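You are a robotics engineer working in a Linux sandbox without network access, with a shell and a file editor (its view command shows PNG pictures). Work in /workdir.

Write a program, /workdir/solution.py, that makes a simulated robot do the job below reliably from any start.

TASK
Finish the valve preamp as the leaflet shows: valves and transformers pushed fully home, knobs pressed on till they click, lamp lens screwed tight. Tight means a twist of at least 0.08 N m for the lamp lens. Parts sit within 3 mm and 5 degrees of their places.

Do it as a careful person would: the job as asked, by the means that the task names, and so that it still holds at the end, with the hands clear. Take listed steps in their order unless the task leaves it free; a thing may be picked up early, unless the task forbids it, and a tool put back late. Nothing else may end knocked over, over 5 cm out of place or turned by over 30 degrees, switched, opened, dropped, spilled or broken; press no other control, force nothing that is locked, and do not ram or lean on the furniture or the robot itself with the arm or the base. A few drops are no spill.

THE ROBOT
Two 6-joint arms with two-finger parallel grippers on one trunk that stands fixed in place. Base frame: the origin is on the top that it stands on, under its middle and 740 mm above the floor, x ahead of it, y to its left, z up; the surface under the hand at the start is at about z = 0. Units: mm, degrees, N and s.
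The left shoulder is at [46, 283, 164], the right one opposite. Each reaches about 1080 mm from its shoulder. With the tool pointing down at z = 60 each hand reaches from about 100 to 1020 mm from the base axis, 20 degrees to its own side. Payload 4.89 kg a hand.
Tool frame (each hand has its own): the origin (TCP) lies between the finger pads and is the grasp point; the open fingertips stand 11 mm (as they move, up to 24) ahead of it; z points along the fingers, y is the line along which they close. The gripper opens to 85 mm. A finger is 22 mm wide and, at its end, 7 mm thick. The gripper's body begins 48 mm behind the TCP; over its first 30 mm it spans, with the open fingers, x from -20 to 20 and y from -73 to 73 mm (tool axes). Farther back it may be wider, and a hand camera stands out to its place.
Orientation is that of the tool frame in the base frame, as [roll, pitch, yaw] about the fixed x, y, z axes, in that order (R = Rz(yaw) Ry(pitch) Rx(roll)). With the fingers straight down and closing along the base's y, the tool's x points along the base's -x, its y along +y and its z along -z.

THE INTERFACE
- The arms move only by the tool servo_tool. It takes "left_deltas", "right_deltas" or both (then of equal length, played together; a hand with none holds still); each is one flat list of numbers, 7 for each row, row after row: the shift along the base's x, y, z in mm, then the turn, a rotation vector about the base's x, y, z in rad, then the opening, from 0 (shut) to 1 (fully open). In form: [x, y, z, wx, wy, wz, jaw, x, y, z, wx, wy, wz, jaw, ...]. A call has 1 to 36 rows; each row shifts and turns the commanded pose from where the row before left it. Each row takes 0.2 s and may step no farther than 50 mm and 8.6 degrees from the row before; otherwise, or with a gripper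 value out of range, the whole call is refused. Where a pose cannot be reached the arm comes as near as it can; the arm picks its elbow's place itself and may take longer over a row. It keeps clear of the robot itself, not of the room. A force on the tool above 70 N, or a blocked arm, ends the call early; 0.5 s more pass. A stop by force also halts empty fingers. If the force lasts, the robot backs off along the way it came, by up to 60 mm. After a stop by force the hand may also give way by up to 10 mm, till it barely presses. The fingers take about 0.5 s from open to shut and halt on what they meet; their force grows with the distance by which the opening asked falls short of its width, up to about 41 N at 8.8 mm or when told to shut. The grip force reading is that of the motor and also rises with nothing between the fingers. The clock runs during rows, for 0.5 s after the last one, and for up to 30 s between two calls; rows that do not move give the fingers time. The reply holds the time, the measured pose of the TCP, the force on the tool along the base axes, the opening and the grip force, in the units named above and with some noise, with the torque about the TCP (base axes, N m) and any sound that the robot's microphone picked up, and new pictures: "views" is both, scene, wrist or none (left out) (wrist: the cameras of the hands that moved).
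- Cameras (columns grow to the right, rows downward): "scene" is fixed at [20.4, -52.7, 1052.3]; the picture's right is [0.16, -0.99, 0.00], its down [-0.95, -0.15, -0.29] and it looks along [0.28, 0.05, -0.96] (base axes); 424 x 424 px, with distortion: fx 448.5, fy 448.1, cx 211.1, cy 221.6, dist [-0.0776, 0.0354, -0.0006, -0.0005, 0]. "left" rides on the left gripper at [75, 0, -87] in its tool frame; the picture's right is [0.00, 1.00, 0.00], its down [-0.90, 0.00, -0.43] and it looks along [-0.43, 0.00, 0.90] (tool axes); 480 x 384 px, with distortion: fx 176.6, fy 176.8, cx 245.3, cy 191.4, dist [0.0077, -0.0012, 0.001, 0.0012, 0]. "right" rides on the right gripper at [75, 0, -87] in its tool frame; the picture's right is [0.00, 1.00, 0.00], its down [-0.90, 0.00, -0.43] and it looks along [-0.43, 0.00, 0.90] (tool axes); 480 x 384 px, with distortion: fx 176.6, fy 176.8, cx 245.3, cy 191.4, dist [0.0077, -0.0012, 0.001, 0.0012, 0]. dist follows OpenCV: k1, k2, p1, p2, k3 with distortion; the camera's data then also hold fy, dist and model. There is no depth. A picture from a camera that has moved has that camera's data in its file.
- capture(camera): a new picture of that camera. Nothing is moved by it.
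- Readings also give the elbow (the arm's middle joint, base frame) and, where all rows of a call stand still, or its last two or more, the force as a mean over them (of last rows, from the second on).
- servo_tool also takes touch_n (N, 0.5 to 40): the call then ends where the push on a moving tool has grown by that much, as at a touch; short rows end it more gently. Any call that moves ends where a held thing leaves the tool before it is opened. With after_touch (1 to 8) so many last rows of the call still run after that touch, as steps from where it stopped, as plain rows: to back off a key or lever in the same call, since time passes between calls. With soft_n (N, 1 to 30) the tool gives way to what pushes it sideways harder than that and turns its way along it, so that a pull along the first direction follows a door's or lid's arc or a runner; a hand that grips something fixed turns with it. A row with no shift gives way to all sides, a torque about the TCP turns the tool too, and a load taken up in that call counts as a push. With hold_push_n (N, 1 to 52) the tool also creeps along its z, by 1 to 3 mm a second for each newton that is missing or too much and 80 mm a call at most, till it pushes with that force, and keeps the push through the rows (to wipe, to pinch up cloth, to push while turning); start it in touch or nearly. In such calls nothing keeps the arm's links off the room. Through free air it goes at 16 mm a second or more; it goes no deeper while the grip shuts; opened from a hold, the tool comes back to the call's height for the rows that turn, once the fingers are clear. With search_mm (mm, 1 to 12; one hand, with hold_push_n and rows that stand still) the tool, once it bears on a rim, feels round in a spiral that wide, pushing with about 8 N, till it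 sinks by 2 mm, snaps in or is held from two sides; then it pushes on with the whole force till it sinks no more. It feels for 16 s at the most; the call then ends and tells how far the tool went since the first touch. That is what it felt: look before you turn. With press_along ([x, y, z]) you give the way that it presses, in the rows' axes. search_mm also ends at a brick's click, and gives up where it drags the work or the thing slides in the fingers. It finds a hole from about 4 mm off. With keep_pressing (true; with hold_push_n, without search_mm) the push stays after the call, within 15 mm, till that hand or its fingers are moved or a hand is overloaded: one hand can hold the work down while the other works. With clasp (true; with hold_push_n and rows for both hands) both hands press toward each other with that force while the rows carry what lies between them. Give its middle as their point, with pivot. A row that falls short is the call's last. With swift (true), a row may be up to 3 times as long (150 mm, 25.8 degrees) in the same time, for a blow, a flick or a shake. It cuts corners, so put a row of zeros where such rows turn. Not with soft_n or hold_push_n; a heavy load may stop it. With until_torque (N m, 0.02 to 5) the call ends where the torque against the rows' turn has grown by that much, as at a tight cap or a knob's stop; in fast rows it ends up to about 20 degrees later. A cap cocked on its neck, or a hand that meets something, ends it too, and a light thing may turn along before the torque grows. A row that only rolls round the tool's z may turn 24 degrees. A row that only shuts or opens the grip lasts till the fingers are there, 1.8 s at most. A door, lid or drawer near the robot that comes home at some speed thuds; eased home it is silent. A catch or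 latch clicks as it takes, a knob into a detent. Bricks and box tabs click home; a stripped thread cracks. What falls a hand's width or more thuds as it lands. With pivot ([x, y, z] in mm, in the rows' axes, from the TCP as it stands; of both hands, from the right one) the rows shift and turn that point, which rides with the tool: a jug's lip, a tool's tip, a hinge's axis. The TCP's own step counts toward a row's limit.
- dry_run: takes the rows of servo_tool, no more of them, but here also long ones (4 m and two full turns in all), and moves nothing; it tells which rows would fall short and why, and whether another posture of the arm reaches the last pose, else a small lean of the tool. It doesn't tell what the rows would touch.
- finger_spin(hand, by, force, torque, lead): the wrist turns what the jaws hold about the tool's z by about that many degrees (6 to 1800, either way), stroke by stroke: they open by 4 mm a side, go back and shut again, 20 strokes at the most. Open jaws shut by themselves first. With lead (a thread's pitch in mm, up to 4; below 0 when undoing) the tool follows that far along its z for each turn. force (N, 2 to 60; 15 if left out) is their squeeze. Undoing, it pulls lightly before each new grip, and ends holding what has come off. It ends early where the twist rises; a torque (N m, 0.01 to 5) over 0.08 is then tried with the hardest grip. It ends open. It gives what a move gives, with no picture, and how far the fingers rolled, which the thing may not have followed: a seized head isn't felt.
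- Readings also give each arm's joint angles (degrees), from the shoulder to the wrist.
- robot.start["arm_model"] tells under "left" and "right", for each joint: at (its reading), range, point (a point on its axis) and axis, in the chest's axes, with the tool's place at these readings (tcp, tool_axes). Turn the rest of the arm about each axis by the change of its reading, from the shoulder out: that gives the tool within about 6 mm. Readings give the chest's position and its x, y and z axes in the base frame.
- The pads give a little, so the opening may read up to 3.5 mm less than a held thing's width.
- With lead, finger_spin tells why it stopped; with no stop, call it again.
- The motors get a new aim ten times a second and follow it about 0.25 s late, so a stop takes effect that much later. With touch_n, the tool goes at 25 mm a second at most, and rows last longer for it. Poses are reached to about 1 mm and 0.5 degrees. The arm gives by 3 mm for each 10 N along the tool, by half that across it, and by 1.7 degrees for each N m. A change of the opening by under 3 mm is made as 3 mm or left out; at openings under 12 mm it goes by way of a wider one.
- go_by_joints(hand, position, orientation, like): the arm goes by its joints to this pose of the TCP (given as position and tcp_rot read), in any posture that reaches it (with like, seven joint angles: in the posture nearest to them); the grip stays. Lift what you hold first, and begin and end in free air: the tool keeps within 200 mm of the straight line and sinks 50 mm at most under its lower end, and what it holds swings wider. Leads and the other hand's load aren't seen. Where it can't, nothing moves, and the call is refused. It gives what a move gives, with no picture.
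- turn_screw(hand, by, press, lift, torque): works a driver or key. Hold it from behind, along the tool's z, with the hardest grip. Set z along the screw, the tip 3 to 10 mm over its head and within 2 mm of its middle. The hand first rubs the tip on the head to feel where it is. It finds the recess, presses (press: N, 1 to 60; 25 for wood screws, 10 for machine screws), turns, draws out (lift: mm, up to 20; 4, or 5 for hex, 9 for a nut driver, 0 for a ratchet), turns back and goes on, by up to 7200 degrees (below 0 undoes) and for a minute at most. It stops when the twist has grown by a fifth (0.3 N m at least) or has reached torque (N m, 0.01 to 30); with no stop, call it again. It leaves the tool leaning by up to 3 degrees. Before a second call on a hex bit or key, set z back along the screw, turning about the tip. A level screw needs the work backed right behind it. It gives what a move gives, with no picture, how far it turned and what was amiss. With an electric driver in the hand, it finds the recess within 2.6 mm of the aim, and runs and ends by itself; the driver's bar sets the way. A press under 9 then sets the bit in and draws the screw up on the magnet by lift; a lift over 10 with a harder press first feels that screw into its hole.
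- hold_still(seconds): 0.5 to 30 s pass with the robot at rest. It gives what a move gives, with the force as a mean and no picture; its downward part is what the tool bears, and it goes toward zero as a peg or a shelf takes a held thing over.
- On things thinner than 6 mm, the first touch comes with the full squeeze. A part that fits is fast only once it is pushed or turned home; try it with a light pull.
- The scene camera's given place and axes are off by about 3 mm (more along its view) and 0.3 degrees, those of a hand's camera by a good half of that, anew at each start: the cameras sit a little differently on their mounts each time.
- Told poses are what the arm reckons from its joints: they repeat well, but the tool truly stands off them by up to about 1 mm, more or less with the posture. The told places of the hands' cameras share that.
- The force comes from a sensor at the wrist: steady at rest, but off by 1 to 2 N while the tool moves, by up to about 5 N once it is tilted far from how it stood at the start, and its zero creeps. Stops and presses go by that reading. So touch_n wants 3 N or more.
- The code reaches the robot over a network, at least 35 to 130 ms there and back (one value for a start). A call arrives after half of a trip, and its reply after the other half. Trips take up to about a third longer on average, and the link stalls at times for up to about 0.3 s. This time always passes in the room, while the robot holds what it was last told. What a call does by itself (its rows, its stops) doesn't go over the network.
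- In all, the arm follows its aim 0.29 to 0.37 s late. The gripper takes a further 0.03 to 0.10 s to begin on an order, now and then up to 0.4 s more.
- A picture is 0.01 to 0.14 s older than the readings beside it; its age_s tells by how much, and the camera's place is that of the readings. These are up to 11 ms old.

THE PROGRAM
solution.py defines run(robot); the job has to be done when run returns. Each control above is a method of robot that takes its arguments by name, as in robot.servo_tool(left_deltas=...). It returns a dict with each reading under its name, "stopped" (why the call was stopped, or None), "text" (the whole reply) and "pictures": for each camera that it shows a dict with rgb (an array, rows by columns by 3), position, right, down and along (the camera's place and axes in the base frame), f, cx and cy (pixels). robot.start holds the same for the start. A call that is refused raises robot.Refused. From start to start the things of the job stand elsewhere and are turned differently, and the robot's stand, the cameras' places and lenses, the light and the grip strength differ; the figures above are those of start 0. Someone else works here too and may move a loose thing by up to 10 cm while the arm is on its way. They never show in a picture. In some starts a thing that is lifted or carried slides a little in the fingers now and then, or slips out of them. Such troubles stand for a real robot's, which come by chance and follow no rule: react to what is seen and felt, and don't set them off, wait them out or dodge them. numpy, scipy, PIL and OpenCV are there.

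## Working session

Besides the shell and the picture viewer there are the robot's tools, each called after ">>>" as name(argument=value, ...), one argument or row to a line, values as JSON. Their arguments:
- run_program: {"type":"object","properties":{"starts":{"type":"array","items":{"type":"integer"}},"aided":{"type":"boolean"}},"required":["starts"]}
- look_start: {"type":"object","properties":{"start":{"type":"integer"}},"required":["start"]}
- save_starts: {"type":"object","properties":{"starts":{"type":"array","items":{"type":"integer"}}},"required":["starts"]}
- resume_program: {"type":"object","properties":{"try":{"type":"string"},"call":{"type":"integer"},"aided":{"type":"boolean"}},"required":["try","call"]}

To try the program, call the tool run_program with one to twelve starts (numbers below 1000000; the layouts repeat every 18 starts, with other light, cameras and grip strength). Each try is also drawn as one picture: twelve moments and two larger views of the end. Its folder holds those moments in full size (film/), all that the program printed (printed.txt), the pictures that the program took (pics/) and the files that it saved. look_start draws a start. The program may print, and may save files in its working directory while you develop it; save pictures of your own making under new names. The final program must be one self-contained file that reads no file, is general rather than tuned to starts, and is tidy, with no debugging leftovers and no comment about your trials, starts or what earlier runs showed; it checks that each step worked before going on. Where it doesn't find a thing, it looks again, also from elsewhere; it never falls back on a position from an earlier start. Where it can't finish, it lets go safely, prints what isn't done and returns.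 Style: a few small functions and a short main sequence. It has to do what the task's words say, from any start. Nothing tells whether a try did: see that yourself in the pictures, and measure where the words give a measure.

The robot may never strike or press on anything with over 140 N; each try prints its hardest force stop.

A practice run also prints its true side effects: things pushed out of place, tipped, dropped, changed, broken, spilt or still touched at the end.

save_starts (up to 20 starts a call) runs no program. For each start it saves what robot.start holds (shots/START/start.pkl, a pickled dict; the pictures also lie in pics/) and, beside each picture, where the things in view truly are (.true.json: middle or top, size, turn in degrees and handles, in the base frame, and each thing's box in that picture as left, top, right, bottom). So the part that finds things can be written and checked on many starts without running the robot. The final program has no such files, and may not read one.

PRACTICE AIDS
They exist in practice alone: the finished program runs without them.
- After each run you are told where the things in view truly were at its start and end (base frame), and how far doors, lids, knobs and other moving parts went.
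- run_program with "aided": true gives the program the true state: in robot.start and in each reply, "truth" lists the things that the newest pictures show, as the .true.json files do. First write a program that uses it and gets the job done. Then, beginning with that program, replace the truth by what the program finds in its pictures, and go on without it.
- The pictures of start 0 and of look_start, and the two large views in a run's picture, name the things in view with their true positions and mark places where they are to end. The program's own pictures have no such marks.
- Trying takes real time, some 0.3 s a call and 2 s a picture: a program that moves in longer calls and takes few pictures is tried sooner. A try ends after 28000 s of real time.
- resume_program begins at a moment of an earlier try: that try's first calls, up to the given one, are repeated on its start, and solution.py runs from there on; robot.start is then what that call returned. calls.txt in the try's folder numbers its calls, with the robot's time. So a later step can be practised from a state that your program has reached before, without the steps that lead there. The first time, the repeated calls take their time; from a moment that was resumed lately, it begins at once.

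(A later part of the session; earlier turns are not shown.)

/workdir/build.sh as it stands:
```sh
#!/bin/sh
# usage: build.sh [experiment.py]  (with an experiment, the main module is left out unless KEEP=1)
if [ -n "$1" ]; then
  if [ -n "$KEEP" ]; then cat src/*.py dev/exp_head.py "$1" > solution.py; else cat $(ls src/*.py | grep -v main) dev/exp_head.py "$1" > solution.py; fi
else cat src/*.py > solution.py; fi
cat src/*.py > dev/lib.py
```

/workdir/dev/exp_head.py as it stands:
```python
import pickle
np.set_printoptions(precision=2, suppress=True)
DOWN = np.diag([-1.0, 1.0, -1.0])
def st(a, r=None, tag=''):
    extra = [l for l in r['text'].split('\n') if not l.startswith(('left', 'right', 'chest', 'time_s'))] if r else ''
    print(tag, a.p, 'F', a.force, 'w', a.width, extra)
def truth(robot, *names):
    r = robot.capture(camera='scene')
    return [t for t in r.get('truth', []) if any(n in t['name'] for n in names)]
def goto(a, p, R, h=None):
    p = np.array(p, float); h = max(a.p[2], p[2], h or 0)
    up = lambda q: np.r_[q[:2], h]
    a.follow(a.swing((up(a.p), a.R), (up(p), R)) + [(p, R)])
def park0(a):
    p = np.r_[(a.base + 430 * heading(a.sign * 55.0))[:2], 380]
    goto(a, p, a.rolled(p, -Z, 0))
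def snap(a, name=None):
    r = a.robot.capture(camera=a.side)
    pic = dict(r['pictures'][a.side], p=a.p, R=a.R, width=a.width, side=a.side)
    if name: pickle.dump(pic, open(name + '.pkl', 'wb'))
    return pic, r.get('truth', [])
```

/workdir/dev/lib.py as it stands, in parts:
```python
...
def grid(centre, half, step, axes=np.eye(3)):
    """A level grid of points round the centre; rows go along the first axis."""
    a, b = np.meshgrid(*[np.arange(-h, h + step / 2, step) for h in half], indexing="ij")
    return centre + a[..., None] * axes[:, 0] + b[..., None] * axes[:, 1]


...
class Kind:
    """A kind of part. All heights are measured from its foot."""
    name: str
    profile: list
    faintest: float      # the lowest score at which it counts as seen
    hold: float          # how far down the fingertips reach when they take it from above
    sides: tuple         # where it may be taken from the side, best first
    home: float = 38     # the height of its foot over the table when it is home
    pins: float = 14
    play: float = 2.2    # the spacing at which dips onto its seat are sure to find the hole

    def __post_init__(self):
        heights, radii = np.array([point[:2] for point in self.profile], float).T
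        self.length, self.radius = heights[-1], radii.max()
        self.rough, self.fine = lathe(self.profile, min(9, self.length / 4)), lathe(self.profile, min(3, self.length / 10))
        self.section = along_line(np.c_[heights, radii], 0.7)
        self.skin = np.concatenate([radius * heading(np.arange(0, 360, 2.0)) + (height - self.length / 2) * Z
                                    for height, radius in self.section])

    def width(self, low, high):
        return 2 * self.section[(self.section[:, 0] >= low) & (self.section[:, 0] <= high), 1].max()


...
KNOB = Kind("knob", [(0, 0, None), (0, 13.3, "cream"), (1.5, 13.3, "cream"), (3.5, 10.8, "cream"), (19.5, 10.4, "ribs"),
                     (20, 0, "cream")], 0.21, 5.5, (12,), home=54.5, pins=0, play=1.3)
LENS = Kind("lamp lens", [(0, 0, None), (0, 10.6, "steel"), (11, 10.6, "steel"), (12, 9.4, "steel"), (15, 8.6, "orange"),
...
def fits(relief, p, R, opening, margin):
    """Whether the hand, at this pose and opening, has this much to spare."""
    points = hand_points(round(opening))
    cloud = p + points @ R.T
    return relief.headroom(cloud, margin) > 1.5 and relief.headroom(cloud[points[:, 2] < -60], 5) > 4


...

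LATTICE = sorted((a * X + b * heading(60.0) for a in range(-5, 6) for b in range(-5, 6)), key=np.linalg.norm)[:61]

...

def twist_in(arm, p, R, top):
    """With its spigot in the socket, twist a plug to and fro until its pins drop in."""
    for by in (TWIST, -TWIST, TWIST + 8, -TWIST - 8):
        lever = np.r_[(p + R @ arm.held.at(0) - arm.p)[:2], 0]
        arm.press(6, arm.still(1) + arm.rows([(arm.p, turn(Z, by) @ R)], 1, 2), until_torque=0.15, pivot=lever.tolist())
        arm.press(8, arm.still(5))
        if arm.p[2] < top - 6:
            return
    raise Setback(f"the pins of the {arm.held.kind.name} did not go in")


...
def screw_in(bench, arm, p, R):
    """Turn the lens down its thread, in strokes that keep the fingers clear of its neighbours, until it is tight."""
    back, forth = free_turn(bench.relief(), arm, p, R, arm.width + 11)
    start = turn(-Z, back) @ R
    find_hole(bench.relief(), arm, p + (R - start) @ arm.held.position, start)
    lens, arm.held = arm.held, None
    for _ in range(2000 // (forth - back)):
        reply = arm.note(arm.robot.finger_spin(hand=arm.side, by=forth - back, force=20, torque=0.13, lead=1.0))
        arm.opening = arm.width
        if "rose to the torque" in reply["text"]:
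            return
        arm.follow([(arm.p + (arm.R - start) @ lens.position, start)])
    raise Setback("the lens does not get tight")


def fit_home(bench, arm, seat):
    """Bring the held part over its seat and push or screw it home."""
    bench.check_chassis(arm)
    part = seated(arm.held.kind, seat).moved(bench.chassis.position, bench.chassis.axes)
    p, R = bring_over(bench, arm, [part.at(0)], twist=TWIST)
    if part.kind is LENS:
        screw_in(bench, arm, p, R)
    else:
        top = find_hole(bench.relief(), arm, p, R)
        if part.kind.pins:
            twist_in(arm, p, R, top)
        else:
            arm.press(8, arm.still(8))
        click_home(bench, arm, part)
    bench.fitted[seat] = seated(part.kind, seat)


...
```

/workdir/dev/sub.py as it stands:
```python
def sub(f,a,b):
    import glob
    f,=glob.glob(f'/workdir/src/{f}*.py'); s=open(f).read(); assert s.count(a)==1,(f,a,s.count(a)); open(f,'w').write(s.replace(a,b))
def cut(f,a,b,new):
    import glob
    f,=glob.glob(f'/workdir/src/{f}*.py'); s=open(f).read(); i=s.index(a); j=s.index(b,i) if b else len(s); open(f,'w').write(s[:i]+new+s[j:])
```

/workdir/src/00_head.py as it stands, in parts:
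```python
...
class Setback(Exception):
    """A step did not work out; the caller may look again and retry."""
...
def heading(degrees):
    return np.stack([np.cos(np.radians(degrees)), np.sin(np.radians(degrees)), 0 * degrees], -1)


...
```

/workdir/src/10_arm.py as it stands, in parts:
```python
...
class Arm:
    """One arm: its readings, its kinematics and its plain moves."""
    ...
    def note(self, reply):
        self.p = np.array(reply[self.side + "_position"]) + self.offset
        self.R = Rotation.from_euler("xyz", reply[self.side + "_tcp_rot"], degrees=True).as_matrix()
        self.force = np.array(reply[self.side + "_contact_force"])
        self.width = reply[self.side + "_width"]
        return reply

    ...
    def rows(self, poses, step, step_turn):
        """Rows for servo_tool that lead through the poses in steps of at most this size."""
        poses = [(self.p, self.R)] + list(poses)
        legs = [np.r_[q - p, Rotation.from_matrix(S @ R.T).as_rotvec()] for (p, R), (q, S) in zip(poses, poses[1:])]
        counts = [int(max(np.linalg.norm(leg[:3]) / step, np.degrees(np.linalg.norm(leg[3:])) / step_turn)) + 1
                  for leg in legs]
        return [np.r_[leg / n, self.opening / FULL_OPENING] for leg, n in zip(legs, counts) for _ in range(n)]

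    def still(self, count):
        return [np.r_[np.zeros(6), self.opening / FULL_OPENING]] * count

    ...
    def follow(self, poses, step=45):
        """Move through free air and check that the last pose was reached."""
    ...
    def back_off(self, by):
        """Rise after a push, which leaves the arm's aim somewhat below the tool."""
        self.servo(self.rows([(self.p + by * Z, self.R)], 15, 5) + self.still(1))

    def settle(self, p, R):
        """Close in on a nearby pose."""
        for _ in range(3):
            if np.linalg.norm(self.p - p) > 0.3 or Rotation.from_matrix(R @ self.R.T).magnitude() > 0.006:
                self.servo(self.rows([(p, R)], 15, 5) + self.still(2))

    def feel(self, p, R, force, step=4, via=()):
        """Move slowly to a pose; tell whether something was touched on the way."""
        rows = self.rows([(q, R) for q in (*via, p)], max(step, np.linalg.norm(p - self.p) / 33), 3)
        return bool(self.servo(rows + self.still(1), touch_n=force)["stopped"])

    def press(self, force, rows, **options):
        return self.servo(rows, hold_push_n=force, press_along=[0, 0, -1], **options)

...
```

```bash
cd /workdir; sed -n 160,172p runs/027_start0/calls.txt | cut -c1-200; cat dev/e6.py
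```

```text
160 264.5 s servo_tool
161 265.6 s servo_tool
162 267.9 s servo_tool
163 268.1 s dry_run
164 271.6 s servo_tool
165 271.7 s capture
166 272.2 s dry_run
167 276.2 s servo_tool
168 277.5 s servo_tool
169 278.8 s servo_tool
170 280.1 s servo_tool
171 284.0 s servo_tool
172 287.4 s servo_tool
def run(robot):
    b=Bench(robot); b.park_both(); out=[]; rnd=np.random.default_rng(0); rel=Relief().plus(ROBOT_TOPS)
    for a in b.arms:
        goto(a,(300,0,300),a.rolled(np.array([300,0,300.]),-Z,0))
        n=0
        while n<260:
            p=np.array([rnd.uniform(50,450),-a.sign*rnd.uniform(50,420),rnd.choice([35,80,150,220,300])]); z=turn(heading(np.array(rnd.uniform(0,360))),rnd.choice([0,0,15,30]))@-Z
            R=a.rolled(p,z,rnd.uniform(-160,160))
            if not reaches(rel,a,p,R): continue
            n+=1; ps=a.swing((a.p,a.R),(p,R)); ps=ps[::-1][::4][::-1]
            t=robot.dry_run(**a.deltas(a.rows(ps,1000,90)))['text']; out.append((a.side,p,R,t))
        b.park(a)
    pickle.dump(out,open('dry.pkl','wb'))
```

```bash
cd /workdir; cat > dev/e8.py <<'E'
def run(robot):
    a=Arm(robot,'left'); a.opening=0.; R=a.R; rnd=np.random.default_rng(1)
    hole=np.array([291.0,239.7,85.3]); out=open('log.txt','w')
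    for k in range(16):
        d=rnd.uniform(1,3)*heading(np.array(rnd.uniform(0,360)))
        a.settle(hole+d+25*Z,R); a.feel(hole+d,R,4,step=2); top=a.p.copy()
        if k%2==0:
            r=a.press(8,a.still(3),search_mm=4)
        else:
            sp=[(top+ (0.4+2.4*i/35)*heading(np.array(i*40.)),R) for i in range(35)]
            r=a.press(6,a.still(1)+a.rows(sp,5,5))
        ex=[l for l in r['text'].split('\n') if not l.startswith(('left','right','chest','stops so far','hardest press'))]
        print(k,d.round(1),(top-hole).round(1),'->',(a.p-hole).round(1),a.force,ex,file=out,flush=True)
        a.back_off(30)
E
./build.sh dev/e8.py
```

```text
(no output)
```

>>> resume_program(
  try="027_start0",
  call=168,
  aided=true,
)

```text
start 0: the program ran to its end; ended at 503 s after 90 calls; force stops 0; side effects: pre tone knob is still touched; picture: runs/028_start0/film.png
truly, at the start (base frame, mm): tall glass valve middle [465.0, -95.0, 62.0], turned -90.0 degrees; short glass valve middle [283.0, -70.0, 19.0], turned 169.0 degrees; short glass valve middle [196.0, -70.0, 16.0], turned -170.0 degrees; transformer module middle [486.0, 76.0, 17.0], turned -110.0 degrees; metal valve middle [287.0, 5.0, 19.0], turned 118.0 degrees; metal valve middle [314.0, -207.0, 16.0], turned -160.0 degrees; transformer module middle [572.0, -221.0, 17.0], turned -176.0 degrees; control knob middle [125.0, -1.0, 10.0], turned 14.0 degrees; control knob middle [224.0, 62.0, 10.0], turned 69.0 degrees; control knob middle [57.0, -69.0, 10.0], turned 136.0 degrees; lamp lens middle [175.0, 74.0, 10.0], turned -156.0 degrees; leaflet middle [634.0, 90.0, 133.0], turned -90.0 degrees; preamp chassis middle [350.0, 205.0, 52.0], turned -90.0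 degrees; tweeter middle [470.0, -275.0, 12.0], turned -90.0 degrees; felt block middle [470.0, -365.0, 13.0], turned -90.0 degrees; woofer middle [380.0, -275.0, 19.0], turned -90.0 degrees
truly, at the end (base frame, mm): tall glass valve middle [465.0, -95.0, 62.0], turned -90.0 degrees; short glass valve middle [283.0, -70.0, 19.0], turned 169.0 degrees; short glass valve middle [196.0, -70.0, 16.0], turned -170.0 degrees; transformer module middle [486.0, 76.0, 17.0], turned -110.0 degrees; metal valve middle [287.0, 5.0, 19.0], turned 118.0 degrees; metal valve middle [314.0, -207.0, 16.0], turned -160.0 degrees; transformer module middle [572.0, -221.0, 17.0], turned -176.0 degrees; control knob middle [125.0, -1.0, 10.0], turned 14.0 degrees; control knob middle [291.0, 239.0, 93.0], turned 54.0 degrees; control knob middle [57.0, -69.0, 10.0], turned 136.0 degrees; lamp lens middle [175.0, 74.0, 10.0], turned -156.0 degrees; preamp chassis middle [350.0, 205.0, 52.0], turned -90.0 degrees; leaflet middle [634.0, -500.0, 133.0], turned -90.0 degrees; speaker cabinet middle [341.0, -500.0, 50.0], turned -90.0 degrees; felt block middle [470.0, -365.0, 13.0], turned -90.0 degrees; crossover board middle [380.0, -365.0, 14.0], turned -90.0 degrees
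```

```bash
cd /workdir; cut -c1-330 runs/028_start0/log.txt
```

```text
0 [ 1.9 -0.6  0. ] [ 2.  -1.3 11.5] -> [ 0.9 -0.1  0.3] [-0.2 -0.4  1.1] ['time_s: 290.3', 'the left tool went since the first touch: [-1.3, 1.2, -11.4]', 'stopped in row 3 (left hand): it sank and bears again, or is held from two sides; the commanded pose is now the measured one']
1 [ 1.2 -0.4  0. ] [ 0.8 -0.2  0.2] -> [ 0.5 -0.7  0. ] [-2.5  7.7  7.3] ['time_s: 307.3']
2 [-1.4  0.8  0. ] [-1.6  0.9 11.5] -> [0.6 0.1 0.1] [-0.5 -0.3  1.7] ['time_s: 320.2', 'the left tool went since the first touch: [2.4, -1.0, -11.5]', 'stopped in row 3 (left hand): it sank and bears again, or is held from two sides; the commanded pose is now the measured one']
3 [-2.2  1.4  0. ] [-2.   1.1 11.4] -> [-1.2 -0.4 10.5] [0.7 5.5 6.7] ['time_s: 333.5']
4 [2.1 0.4 0. ] [ 2.5  0.1 11.4] -> [0.4 0.2 0. ] [-1.1  0.1  2.1] ['time_s: 347.2', 'the left tool went since the first touch: [-2.2, -0.1, -11.5]', 'stopped in row 3 (left hand): it sank and bears again, or is held from two sides; the commanded pose is now the measured one']
5 [-2.4 -0.6  0. ] [-2.  -0.8 11.1] -> [-0.1 -0.5  3.1] [4.8 8.2 5.1] ['time_s: 363.2']
6 [ 0.4 -1.6  0. ] [ 0.8 -1.8 11.2] -> [-0.1 -0.7  0. ] [0.1 0.1 1.7] ['time_s: 376.0', 'the left tool went since the first touch: [-1.1, 1.3, -11.3]', 'stopped in row 3 (left hand): it sank and bears again, or is held from two sides; the commanded pose is now the measured one']
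7 [-1.5  0.5  0. ] [-0.9 -0.1 10. ] -> [-0.1 -0.9 -0.1] [1.3 6.3 6.4] ['time_s: 389.4']
8 [-1.   0.7  0. ] [-0.7  0.1 10.1] -> [ 0.1 -0.5 -1.5] [ 0.9 -1.3  0.5] ['time_s: 400.7', 'the left tool went since the first touch: [0.7, -0.9, -11.7]', 'heard: snap', 'stopped in row 3 (left hand): it sank and bears again, or is held from two sides; the commanded pose is now the measured one']
9 [-0.1  1.4  0. ] [ 0.1  1.6 11.1] -> [ 0.  -0.9 -0.5] [-1.3  1.5  6.4] ['time_s: 414.1']
10 [-0.5  2.5  0. ] [-0.9  3.  11. ] -> [ 0.1 -0.1 -0.3] [-0.6  0.3  1.5] ['time_s: 428.1', 'the left tool went since the first touch: [0.9, -2.9, -11.5]', 'stopped in row 3 (left hand): it sank and bears again, or is held from two sides; the commanded pose is now the measured one']
11 [ 2.  -0.2  0. ] [ 1.5 -0.2 10.8] -> [ 0.1 -0.9 -0.6] [-5.9  6.9  7.3] ['time_s: 444.1']
12 [-0.5 -2.9  0. ] [-0.8 -2.9 10.9] -> [ 0.3 -1.1 -0.4] [0.1 0.5 1.1] ['time_s: 457.9', 'the left tool went since the first touch: [0.8, 1.9, -11.4]', 'stopped in row 3 (left hand): it sank and bears again, or is held from two sides; the commanded pose is now the measured one']
13 [-0.4  2.1  0. ] [-0.1  2.2 11.1] -> [ 0.  -0.7  8.3] [1.2 0.8 0.4] ['time_s: 473.9']
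14 [ 1.3 -0.2  0. ] [ 1.1 -0.6 10.2] -> [ 0.5 -0.5 -0.3] [-0.3 -0.1  1.4] ['time_s: 485.6', 'the left tool went since the first touch: [-0.7, 0.1, -10.4]', 'stopped in row 3 (left hand): it sank and bears again, or is held from two sides; the commanded pose is now the measured one']
15 [1.5 1.4 0. ] [ 1.   0.9 10.8] -> [ 0.6 -0.8 -0.7] [-5.2  3.8  7.7] ['time_s: 501.6']
```

```bash
cd /workdir/dev; cat sub.py; python - <<'E'
from sub import *
cut('80','LATTICE = sorted(','def twist_in','''FUNNEL = 2.9      # the radius and depth of the cone in which a plug's spigot feels its hole


def find_hole(relief, arm, p, R):
    """Dip the held part onto its seat, where the hole most likely is, until it sinks in; give the tool's height at a miss."""
    def distances(q):
        return np.linalg.norm((places - q)[:, :2], axis=1)
    places = np.array([p] + [q for q in grid(p, (8, 8), 0.5).reshape(-1, 3) if fits(relief, q + 10 * Z, R, arm.width, 1)])
    beside = places[np.abs(distances(p) - 4).argmin()]
    arm.settle(beside + 40 * Z, R)
    arm.feel(beside, R, 4, step=2)
    dips, top = [arm.p], arm.p[2]
    for _ in range(30 if arm.held.kind.pins else 6):
        misfit = (distances(p) / 5) ** 2 + sum((np.maximum(FUNNEL - distances(q), 0) - top + q[2]) ** 2 for q in dips)
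        lifted, over = (np.r_[q[:2], top + 3] for q in (arm.p, places[misfit.argmin()]))
        arm.feel(over - 8 * Z, R, 4, step=1.6, via=(lifted, lifted, over, over))
        dips, top = dips + [arm.p], max(top, arm.p[2])
        if not arm.held.kind.pins and arm.p[2] > top - 2.1:      # a long plug would pivot in the fingers
            arm.press(8, arm.still(3), search_mm=5)
        if arm.p[2] < top - 2.1:
            return top
    raise Setback(f"the {arm.held.kind.name} did not find its seat")


''')
cut('80','    lens, arm.held = arm.held, None','def fit_home','''    centre, arm.held, turned = arm.p, None, 0
    while turned < 2000:
        reply = arm.note(arm.robot.finger_spin(hand=arm.side, by=forth - back, force=20, torque=0.13, lead=1.2))
        arm.opening, turned = arm.width, turned + forth - back
        if "rose to the torque" in reply["text"] and turned > 600:      # sooner, it could only have caught on something
            return
        arm.follow([(centre - min(turned / 300, 3.5) * Z, start)])
    raise Setback("the lens does not get tight")


''')
sub('40',"    play: float = 2.2    # the spacing at which dips onto its seat are sure to find the hole\n","")
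sub('40',", play=1.3)",")")
E
cd ..; grep -n "play" src/*; KEEP=1 ./build.sh dev/log.py; python -c "import solution"
```

```text
def sub(f,a,b):
    import glob
    f,=glob.glob(f'/workdir/src/{f}*.py'); s=open(f).read(); assert s.count(a)==1,(f,a,s.count(a)); open(f,'w').write(s.replace(a,b))
def cut(f,a,b,new):
    import glob
    f,=glob.glob(f'/workdir/src/{f}*.py'); s=open(f).read(); i=s.index(a); j=s.index(b,i) if b else len(s); open(f,'w').write(s[:i]+new+s[j:])
```

>>> run_program(
  starts=[0,1,2,3,4,5],
  aided=true,
)

```text
start 0: the program ran to its end; ended at 2945 s after 1640 calls; force stops 0; side effects: none; picture: runs/029_start0/film.png
truly, at the start (base frame, mm): tall glass valve middle [465.0, -95.0, 62.0], turned -90.0 degrees; short glass valve middle [283.0, -70.0, 19.0], turned 169.0 degrees; short glass valve middle [196.0, -70.0, 16.0], turned -170.0 degrees; transformer module middle [486.0, 76.0, 17.0], turned -110.0 degrees; metal valve middle [287.0, 5.0, 19.0], turned 118.0 degrees; metal valve middle [314.0, -207.0, 16.0], turned -160.0 degrees; transformer module middle [572.0, -221.0, 17.0], turned -176.0 degrees; control knob middle [125.0, -1.0, 10.0], turned 14.0 degrees; control knob middle [224.0, 62.0, 10.0], turned 69.0 degrees; control knob middle [57.0, -69.0, 10.0], turned 136.0 degrees; lamp lens middle [175.0, 74.0, 10.0], turned -156.0 degrees; leaflet middle [634.0, 90.0, 133.0], turned -90.0 degrees; preamp chassis middle [350.0, 205.0, 52.0], turned -90.0 degrees; tweeter middle [470.0, -275.0, 12.0], turned -90.0 degrees; felt block middle [470.0, -365.0, 13.0], turned -90.0 degrees; woofer middle [380.0, -275.0, 19.0], turned -90.0 degrees
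truly, at the end (base frame, mm): tall glass valve middle [405.0, 235.0, 94.0], turned 91.0 degrees; short glass valve middle [405.0, 168.0, 80.0], turned 180.0 degrees; short glass valve middle [405.0, 101.0, 80.0], turned 0.0 degrees; transformer module middle [342.0, 309.0, 67.0], turned -134.0 degrees; metal valve middle [342.0, 240.0, 71.0], turned 89.0 degrees; metal valve middle [342.0, 170.0, 71.0], turned 135.0 degrees; transformer module middle [342.0, 101.0, 72.0], turned 135.0 degrees; control knob middle [125.0, -1.0, 10.0], turned 14.0 degrees; control knob middle [290.0, 309.0, 65.0], turned 69.0 degrees; control knob middle [57.0, -69.0, 10.0], turned 136.0 degrees; lamp lens middle [175.0, 74.0, 10.0], turned -156.0 degrees; leaflet middle [634.0, -500.0, 133.0], turned -90.0 degrees; speaker cabinet middle [341.0, -500.0, 50.0], turned -90.0 degrees; felt block middle [470.0, -365.0, 13.0], turned -90.0 degrees; crossover board middle [380.0, -365.0, 14.0], turned -90.0 degrees; baffle board middle [390.0, -670.0, 27.0], turned -90.0 degrees
Setback: the red transformer has moved
Setback: the knob is not where it was
Setback: the knob is not where it was
Setback: the knob is not where it was
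Setback: the knob is not where it was
Setback: the knob is not where it was
Setback: the knob is not where it was
Not done: knob (second shaft), knob (third shaft), lamp lens (POWER)

start 1: the program ran to its end; ended at 1793 s after 1086 calls; force stops 0; side effects: none; picture: runs/029_start1/film.png
truly, at the start (base frame, mm): tall glass valve middle [465.0, 5.0, 62.0], turned -90.0 degrees; short glass valve middle [184.0, 205.0, 16.0], turned -74.0 degrees; short glass valve middle [318.0, 117.0, 16.0], turned 160.0 degrees; transformer module middle [437.0, -139.0, 18.0], turned -108.0 degrees; metal valve middle [574.0, -106.0, 16.0], turned -4.0 degrees; transformer module middle [158.0, -166.0, 17.0], turned 167.0 degrees; control knob middle [484.0, 211.0, 10.0], turned -138.0 degrees; control knob middle [272.0, 28.0, 14.0], turned -90.0 degrees; control knob middle [180.0, -83.0, 10.0], turned 117.0 degrees; lamp lens middle [299.0, -97.0, 13.0], turned -96.0 degrees; tweeter middle [470.0, -175.0, 12.0], turned -90.0 degrees; felt block middle [470.0, -265.0, 13.0], turned -90.0 degrees; woofer middle [380.0, -175.0, 19.0], turned -90.0 degrees; leaflet middle [634.0, -400.0, 133.0], turned -90.0 degrees; leaflet middle [628.0, 183.0, 133.0], turned -92.0 degrees; crossover board middle [380.0, -265.0, 14.0], turned -90.0 degrees
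truly, at the end (base frame, mm): tall glass valve middle [405.0, 335.0, 94.0], turned 91.0 degrees; short glass valve middle [405.0, 268.0, 80.0], turned -45.0 degrees; short glass valve middle [405.0, 201.0, 80.0], turned -179.0 degrees; transformer module middle [342.0, 409.0, 67.0], turned 180.0 degrees; metal valve middle [342.0, 340.0, 71.0], turned -90.0 degrees; metal valve middle [342.0, 270.0, 71.0], turned -180.0 degrees; transformer module middle [342.0, 201.0, 72.0], turned -90.0 degrees; control knob middle [290.0, 270.0, 65.0], turned 176.0 degrees; control knob middle [290.0, 409.0, 65.0], turned -45.0 degrees; control knob middle [290.0, 340.0, 65.0], turned -139.0 degrees; lamp lens middle [290.0, 201.0, 65.0], turned 78.0 degrees; leaflet middle [634.0, -400.0, 133.0], turned -90.0 degrees; baffle board middle [390.0, -570.0, 27.0], turned -90.0 degrees; speaker cabinet middle [341.0, -400.0, 50.0], turned -90.0 degrees; baffle rest middle [369.0, -570.0, 11.0], turned -90.0 degrees; felt block middle [470.0, -265.0, 13.0], turned -90.0 degrees

start 2: the program ran to its end; ended at 1311 s after 726 calls; force stops 0; side effects: none; picture: runs/029_start2/film.png
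truly, at the start (base frame, mm): tall glass valve middle [415.0, -45.0, 62.0], turned -90.0 degrees; short glass valve middle [110.0, -191.0, 16.0], turned 76.0 degrees; short glass valve middle [308.0, 76.0, 16.0], turned 72.0 degrees; transformer module middle [217.0, 76.0, 17.0], turned 112.0 degrees; metal valve middle [535.0, -162.0, 16.0], turned 14.0 degrees; metal valve middle [166.0, -192.0, 16.0], turned 41.0 degrees; transformer module middle [327.0, -165.0, 17.0], turned -98.0 degrees; control knob middle [430.0, 143.0, 10.0], turned -112.0 degrees; control knob middle [60.0, 71.0, 10.0], turned -22.0 degrees; control knob middle [434.0, 65.0, 10.0], turned 132.0 degrees; lamp lens middle [217.0, 0.0, 14.0], turned -167.0 degrees; leaflet middle [570.0, 170.0, 133.0], turned -90.0 degrees; tweeter middle [420.0, -225.0, 12.0], turned -90.0 degrees; leaflet middle [584.0, -450.0, 133.0], turned -90.0 degrees; felt block middle [420.0, -315.0, 13.0], turned -90.0 degrees; woofer middle [330.0, -225.0, 19.0], turned -90.0 degrees
truly, at the end (base frame, mm): transformer module middle [202.0, -205.0, 18.0], turned -59.0 degrees; control knob middle [430.0, 143.0, 10.0], turned -112.0 degrees; control knob middle [60.0, 71.0, 10.0], turned -22.0 degrees; control knob middle [434.0, 65.0, 10.0], turned 132.0 degrees; lamp lens middle [217.0, 0.0, 14.0], turned -167.0 degrees; port tube middle [245.0, -225.0, 18.0], turned -90.0 degrees; woofer middle [330.0, -225.0, 19.0], turned -90.0 degrees; thumb nut middle [200.0, -295.0, 7.0], turned 90.0 degrees; valve rack middle [320.0, -45.0, 10.0], turned -90.0 degrees; thumb nut middle [235.0, -340.0, 7.0], turned 90.0 degrees; crossover board middle [330.0, -315.0, 14.0], turned -90.0 degrees; tweeter middle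 [420.0, -225.0, 12.0], turned -90.0 degrees; leaflet middle [584.0, -450.0, 133.0], turned -90.0 degrees; felt block middle [420.0, -315.0, 13.0], turned -90.0 degrees; speaker cabinet middle [291.0, -450.0, 50.0], turned -90.0 degrees; baffle board middle [340.0, -620.0, 27.0], turned -90.0 degrees
Setback: the blue transformer slipped out of the left hand
Setback: the left arm has no way to its rest
Setback: the left arm has no way to its rest
Setback: the left arm has no way to its rest
Setback: the left arm has no way to its rest
Setback: the left arm has no way to its rest
Not done: blue transformer (LINE OUT), knob (first shaft), knob (second shaft), knob (third shaft), lamp lens (POWER)

start 3: the program ran to its end; ended at 2205 s after 1704 calls; force stops 0; side effects: none; picture: runs/029_start3/film.png
truly, at the start (base frame, mm): tall glass valve middle [328.0, -41.0, 40.0], turned -39.0 degrees; short glass valve middle [284.0, -163.0, 19.0], turned -170.0 degrees; short glass valve middle [431.0, 27.0, 16.0], turned 74.0 degrees; transformer module middle [491.0, 40.0, 17.0], turned 106.0 degrees; metal valve middle [280.0, -23.0, 20.0], turned -171.0 degrees; metal valve middle [127.0, -78.0, 16.0], turned -95.0 degrees; transformer module middle [465.0, -155.0, 40.0], turned -90.0 degrees; control knob middle [160.0, -175.0, 10.0], turned 157.0 degrees; control knob middle [149.0, -232.0, 10.0], turned 76.0 degrees; control knob middle [616.0, -166.0, 10.0], turned -90.0 degrees; lamp lens middle [530.0, -223.0, 10.0], turned -127.0 degrees; leaflet middle [628.0, 91.0, 133.0], turned -90.0 degrees; leaflet middle [634.0, -500.0, 133.0], turned -90.0 degrees; preamp chassis middle [350.0, 205.0, 52.0], turned -90.0 degrees; felt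 block middle [470.0, -365.0, 13.0], turned -90.0 degrees; tweeter middle [470.0, -275.0, 12.0], turned -90.0 degrees
truly, at the end (base frame, mm): tall glass valve middle [405.0, 235.0, 94.0], turned -44.0 degrees; short glass valve middle [405.0, 168.0, 80.0], turned 135.0 degrees; short glass valve middle [405.0, 101.0, 80.0], turned 135.0 degrees; transformer module middle [342.0, 309.0, 67.0], turned -90.0 degrees; metal valve middle [342.0, 170.0, 71.0], turned -180.0 degrees; metal valve middle [342.0, 240.0, 71.0], turned 134.0 degrees; transformer module middle [342.0, 101.0, 72.0], turned 45.0 degrees; control knob middle [290.0, 240.0, 65.0], turned 22.0 degrees; control knob middle [290.0, 170.0, 65.0], turned -30.0 degrees; control knob middle [290.0, 309.0, 65.0], turned 15.0 degrees; lamp lens middle [290.0, 101.0, 65.0], turned 24.0 degrees; leaflet middle [634.0, -500.0, 133.0], turned -90.0 degrees; speaker cabinet middle [341.0, -500.0, 50.0], turned -90.0 degrees; felt block middle [470.0, -365.0, 13.0], turned -90.0 degrees; crossover board middle [380.0, -365.0, 14.0], turned -90.0 degrees; baffle board middle [390.0, -670.0, 27.0], turned -90.0 degrees

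start 4: the program ran to its end; ended at 2186 s after 1516 calls; force stops 0; side effects: none; picture: runs/029_start4/film.png
truly, at the start (base frame, mm): tall glass valve middle [491.0, 29.0, 20.0], turned 85.0 degrees; short glass valve middle [264.0, -43.0, 19.0], turned 78.0 degrees; short glass valve middle [124.0, -16.0, 15.0], turned 90.0 degrees; transformer module middle [514.0, -110.0, 17.0], turned 91.0 degrees; metal valve middle [314.0, 29.0, 15.0], turned 107.0 degrees; metal valve middle [569.0, -213.0, 15.0], turned 1.0 degrees; transformer module middle [160.0, -183.0, 17.0], turned 143.0 degrees; control knob middle [251.0, 9.0, 13.0], turned 39.0 degrees; control knob middle [203.0, -61.0, 10.0], turned 88.0 degrees; control knob middle [136.0, 152.0, 10.0], turned 180.0 degrees; lamp lens middle [299.0, -228.0, 10.0], turned -90.0 degrees; leaflet middle [634.0, 90.0, 133.0], turned -90.0 degrees; preamp chassis middle [350.0, 205.0, 52.0], turned -90.0 degrees; leaflet middle [634.0, -500.0, 133.0], turned -90.0 degrees; felt block middle [470.0, -365.0, 13.0], turned -90.0 degrees; tweeter middle [470.0, -275.0, 12.0], turned -90.0 degrees
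truly, at the end (base frame, mm): tall glass valve middle [405.0, 235.0, 94.0], turned -179.0 degrees; short glass valve middle [405.0, 168.0, 80.0], turned 135.0 degrees; short glass valve middle [405.0, 101.0, 80.0], turned 135.0 degrees; transformer module middle [342.0, 309.0, 67.0], turned -90.0 degrees; metal valve middle [342.0, 170.0, 71.0], turned -180.0 degrees; metal valve middle [342.0, 240.0, 71.0], turned 90.0 degrees; transformer module middle [342.0, 101.0, 72.0], turned -135.0 degrees; control knob middle [156.0, 12.0, 12.0], turned 126.0 degrees; control knob middle [139.0, -67.0, 10.0], turned 68.0 degrees; control knob middle [290.0, 309.0, 65.0], turned -105.0 degrees; lamp lens middle [299.0, -228.0, 10.0], turned -90.0 degrees; leaflet middle [634.0, -500.0, 133.0], turned -90.0 degrees; speaker cabinet middle [341.0, -500.0, 50.0], turned -90.0 degrees; felt block middle [470.0, -365.0, 13.0], turned -90.0 degrees; crossover board middle [380.0, -365.0, 14.0], turned -90.0 degrees; baffle board middle [390.0, -670.0, 27.0], turned -90.0 degrees
Setback: the knob is not where it was
Setback: the knob slipped out of the right hand
Setback: the knob has moved
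Setback: the knob has moved
Setback: the left hand did not get the knob
Setback: the knob has moved
Setback: the knob is not where it was
Not done: knob (second shaft), knob (third shaft), lamp lens (POWER)

start 5: the program ran to its end; ended at 1890 s after 9450 calls; force stops 0; side effects: none; picture: runs/029_start5/film.png
truly, at the start (base frame, mm): tall glass valve middle [415.0, -45.0, 62.0], turned -90.0 degrees; short glass valve middle [215.0, -176.0, 16.0], turned -44.0 degrees; short glass valve middle [73.0, -78.0, 16.0], turned 164.0 degrees; transformer module middle [80.0, 90.0, 17.0], turned -153.0 degrees; metal valve middle [311.0, -169.0, 16.0], turned -84.0 degrees; metal valve middle [125.0, -179.0, 16.0], turned 55.0 degrees; transformer module middle [382.0, -166.0, 17.0], turned -174.0 degrees; control knob middle [64.0, 168.0, 10.0], turned -75.0 degrees; control knob middle [495.0, -127.0, 10.0], turned -120.0 degrees; control knob middle [225.0, 15.0, 14.0], turned -173.0 degrees; lamp lens middle [114.0, -2.0, 10.0], turned 39.0 degrees; leaflet middle [583.0, 140.0, 133.0], turned -90.0 degrees; leaflet middle [584.0, -450.0, 133.0], turned -90.0 degrees; felt block middle [420.0, -315.0, 13.0], turned -90.0 degrees; tweeter middle [420.0, -225.0, 12.0], turned -90.0 degrees; crossover board middle [330.0, -315.0, 14.0], turned -90.0 degrees
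truly, at the end (base frame, mm): tall glass valve middle [355.0, 285.0, 94.0], turned 90.0 degrees; short glass valve middle [355.0, 151.0, 80.0], turned 135.0 degrees; short glass valve middle [355.0, 218.0, 80.0], turned -180.0 degrees; transformer module middle [80.0, 90.0, 17.0], turned -153.0 degrees; metal valve middle [292.0, 220.0, 71.0], turned -90.0 degrees; metal valve middle [292.0, 290.0, 71.0], turned -90.0 degrees; transformer module middle [382.0, -166.0, 17.0], turned -174.0 degrees; control knob middle [64.0, 168.0, 10.0], turned -75.0 degrees; control knob middle [495.0, -127.0, 10.0], turned -120.0 degrees; control knob middle [225.0, 15.0, 14.0], turned -173.0 degrees; lamp lens middle [114.0, -2.0, 10.0], turned 39.0 degrees; preamp chassis middle [300.0, 255.0, 52.0], turned -90.0 degrees; valve rack middle [320.0, -45.0, 10.0], turned -90.0 degrees; yellow band t-shirt middle [528.0, 695.0, 35.0], its own corners (two of the hem, then the upper outer ends) [[609.0, 690.0, 2.0], [533.0, 672.0, 1.0], [512.0, 793.0, 1.0], [589.0, 622.0, 3.0]], the middle of its top edge [436.0, 748.0, 2.0], 17% lying open; woofer middle [330.0, -225.0, 19.0], turned -90.0 degrees
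Setback: there is no way to get at a red transformer
Setback: the right arm has no way to its rest
Setback: the right arm has no way to its rest
Setback: the right arm has no way to its rest
Setback: the right arm has no way to its rest
Setback: the right arm has no way to its rest
Not done: red transformer (MIC IN), blue transformer (LINE OUT), knob (first shaft), knob (second shaft), knob (third shaft), lamp lens (POWER)
```

```bash
cd /workdir; cat > dev/sm.sh <<'E'
#!/bin/bash
# compact log: sm.sh run_folder [from_call] [to_call]
awk -v a=${2:-0} -v b=${3:-99999} '$1>=a && $1<=b' /workdir/runs/$1/log.txt | grep -v -E "P32 .*snap|P6 foot|fingers rolled: 1[0-9][0-9]|w 0.0 P foot 0.0 stopped in row 1[01] |  chassis 1 score 0.[5-9]" | sed -e 's/ glass valve//; s/ax(0.00 0.00 1.00)//; s/ax(-0.00 0.00 1.00)//; s/ax(0.00 -0.00 1.00)//' | cut -c1-${W:-170}
E
chmod +x dev/sm.sh; dev/sm.sh 029_start0 1000 | head -70
```

```text
1009 1881 inspect l knob(123 -2 10)  c0.72 e0.46 moved (-50.5 -73.7 0.0) err(-2.0 -1.3 0.0) tilt0
1019 1900 !!! SETBACK the knob is not where it was 
1019 1900 RECOVER
1098 2015  chassis 24 score 0.51 ('(-0.3 0.1 0.0)', 'gap 0.6')
1098 2015 stock chassis (349.0 204.2 0.3) 0.04 rack (368.6 -95.9 0.0) off (-1.9 -0.6 -0.4) 3 lam(174 73 10); kno(123 -2 10); kno(56 -70 10)
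1098 2015 ===== knob second shaft real 2184 dry 41
1126 2067 inspect l knob(173 72 10)  c0.25 e0.47 moved (50.2 74.2 0.0) err(-1.7 -1.7 0.0) tilt0
1138 2096 inspect r knob(123 -2 10)  c0.70 e0.44 moved (66.9 68.3 0.0) err(-2.0 -1.1 0.0) tilt0
1150 2125 inspect l knob(56 -70 10)  c0.54 e0.34 moved (-67.0 -67.9 0.0) err(-1.1 -1.0 0.0) tilt0
1162 2147 inspect l knob(123 -2 10)  c0.65 e0.48 moved (-50.6 -74.2 0.0) err(-2.4 -1.3 0.0) tilt0
1172 2165 !!! SETBACK the knob is not where it was 
1172 2165 RECOVER
1251 2281  chassis 24 score 0.51 ('(-0.4 0.1 0.0)', 'gap 0.6')
1251 2281 stock chassis (349.0 204.2 0.3) 0.04 rack (368.7 -95.8 0.0) off (-1.9 -0.6 -0.4) 3 lam(174 73 10); kno(123 -2 10); kno(56 -70 10)
1251 2281 ===== knob second shaft real 2404 dry 57
1280 2336 inspect l knob(174 74 10)  c0.17 e0.49 moved (50.8 76.6 0.0) err(-0.8 0.5 0.0) tilt0
1297 2360 inspect l knob(123 -3 10)  c0.61 e0.41 moved (67.4 67.5 0.0) err(-1.7 -1.8 0.0) tilt0
1307 2378 inspect l knob(56 -71 10)  c0.48 e0.34 moved (-67.0 -67.7 0.0) err(-0.7 -1.5 0.0) tilt0
1318 2396 inspect l knob(123 -2 10)  c0.71 e0.45 moved (-50.8 -73.4 0.0) err(-2.0 -1.2 0.0) tilt0
1328 2415 !!! SETBACK the knob is not where it was 
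1328 2415 RECOVER
1407 2531  chassis 24 score 0.51 ('(-0.4 0.1 0.0)', 'gap 0.6')
1407 2531 stock chassis (349.0 204.2 0.3) 0.04 rack (368.5 -95.9 0.0) off (-1.9 -0.6 -0.4) 3 lam(174 73 10); kno(123 -2 10); kno(57 -70 10)
1407 2531 ===== knob second shaft real 2640 dry 79
1435 2583 inspect l knob(173 72 10)  c0.25 e0.47 moved (50.5 73.8 0.0) err(-1.5 -2.2 0.0) tilt0
1447 2612 inspect r knob(123 -2 10)  c0.69 e0.44 moved (66.8 68.9 0.0) err(-2.0 -0.9 0.0) tilt0
1459 2640 inspect l knob(56 -70 10)  c0.54 e0.34 moved (-66.8 -68.2 0.0) err(-0.8 -1.1 0.0) tilt0
1471 2663 inspect l knob(122 -2 10)  c0.65 e0.48 moved (-51.0 -74.2 0.0) err(-2.5 -1.5 0.0) tilt0
1481 2682 !!! SETBACK the knob is not where it was 
1481 2682 RECOVER
1560 2798  chassis 24 score 0.52 ('(-0.3 0.0 0.0)', 'gap 0.8')
1560 2798 stock chassis (349.0 204.2 0.3) 0.04 rack (368.5 -96.0 0.0) off (-1.9 -0.6 -0.4) 3 lam(174 73 10); kno(123 -2 10); kno(57 -70 10)
1560 2798 ===== knob second shaft real 2858 dry 95
1589 2853 inspect l knob(173 73 10)  c0.20 e0.49 moved (49.8 75.1 0.0) err(-2.0 -0.9 0.0) tilt0
1606 2877 inspect l knob(123 -3 10)  c0.60 e0.41 moved (67.4 67.4 0.0) err(-1.6 -1.9 0.0) tilt0
1616 2895 inspect l knob(56 -71 10)  c0.47 e0.34 moved (-67.2 -67.7 0.0) err(-0.9 -1.6 0.0) tilt0
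1627 2913 inspect l knob(123 -2 10)  c0.71 e0.46 moved (-49.8 -75.2 0.0) err(-1.9 -1.1 0.0) tilt0
1637 2933 !!! SETBACK the knob is not where it was 
1637 2933 !!! SETBACK too many setbacks 
1640 2945 end real 2975
```

```bash
cd /workdir; for s in 0 1 2 3 4 5; do echo "== $s"; grep -E "hole at" runs/029_start$s/log.txt | sed -e 's/.*hole at //; s/ tool ([^)]*)//' | tr '\n' ';' | cut -c1-900; echo; done
```

```text
== 0
(0.1 0.0 9.2) dips 2 (13.7 9.2);(0.3 -0.5 12.4) dips 2 (14.9 12.4);(-0.1 -0.9 10.6) dips 3 (12.8 11.5 10.6);(-0.2 -1.0 13.0) dips 2 (15.5 13.0);(-0.1 -0.3 11.0) dips 2 (14.6 11.0);(1.5 -0.3 11.5) dips 4 (14.4 12.9 13.3 11.5);(0.2 -0.9 10.5) dips 5 (14.4 12.8 13.0 13.7 10.5);(-0.5 0.6 0.8) dips 2 (12.8 11.4);

== 1
(-0.4 -0.3 10.8) dips 2 (13.2 10.8);(0.4 0.4 10.5) dips 2 (14.8 11.7);(0.1 0.3 8.6) dips 2 (12.8 8.6);(-1.1 -1.0 10.9) dips 5 (14.7 13.8 14.8 12.8 12.1);(-0.1 0.3 9.1) dips 2 (12.2 9.1);(-0.8 0.5 8.2) dips 2 (14.3 9.4);(-0.5 0.1 10.2) dips 2 (13.6 11.4);(-0.2 0.4 7.4) dips 2 (13.6 8.6);(0.2 0.1 1.0) dips 2 (13.5 13.6);(-0.1 0.2 7.5) dips 2 (13.5 8.7);(-0.5 -0.4 4.4) dips 2 (7.3 4.4);

== 2
(0.4 -0.7 9.6) dips 2 (13.8 9.6);(1.0 -0.7 9.7) dips 5 (14.1 12.8 14.2 12.2 10.4);(0.5 -0.8 10.4) dips 4 (13.7 11.8 11.8 11.1);(0.6 -0.5 12.4) dips 2 (15.7 13.0);(0.0 -0.6 11.0) dips 2 (13.3 11.0);(0.5 -1.0 9.5) dips 2 (13.9 10.1);

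== 3
(0.1 -0.0 9.9) dips 2 (12.6 9.9);(0.2 -0.1 8.5) dips 2 (12.9 8.5);(0.1 -0.2 10.1) dips 2 (13.2 10.1);(-0.0 -0.5 10.0) dips 2 (13.1 10.0);(0.3 -0.3 8.7) dips 2 (12.9 8.7);(-0.5 -1.1 7.4) dips 2 (11.5 7.4);(-0.1 -0.5 11.4) dips 2 (14.3 11.4);(0.8 0.1 1.2) dips 2 (13.5 12.6);(0.0 0.9 1.3) dips 2 (13.6 12.5);(-0.2 -0.9 1.2) dips 2 (12.7 11.9);(1.0 0.3 5.4) dips 2 (8.2 8.1);

== 4
(4.1 1.1 10.1) dips 6 (11.5 12.3 12.3 12.2 12.3 10.1);(-0.5 -0.1 8.9) dips 2 (11.4 8.9);(0.1 0.7 2.4) dips 2 (5.5 2.4);(0.1 -0.0 10.6) dips 2 (14.1 10.6);(0.0 0.5 11.4) dips 2 (14.2 11.4);(-1.7 0.5 11.9) dips 6 (15.5 15.9 14.3 15.3 15.3 13.6);(0.0 0.8 11.4) dips 2 (15.5 13.0);(0.1 1.1 8.0) dips 2 (20.9 19.4);

== 5
(0.3 0.0 11.2) dips 2 (14.0 11.2);(-1.0 0.3 10.4) dips 2 (15.1 11.1);(-0.2 -0.8 8.8) dips 2 (13.5 8.8);(-1.2 0.3 10.5) dips 4 (13.6 11.7 14.0 11.2);(-0.5 -0.0 11.0) dips 2 (15.2 11.7);
```

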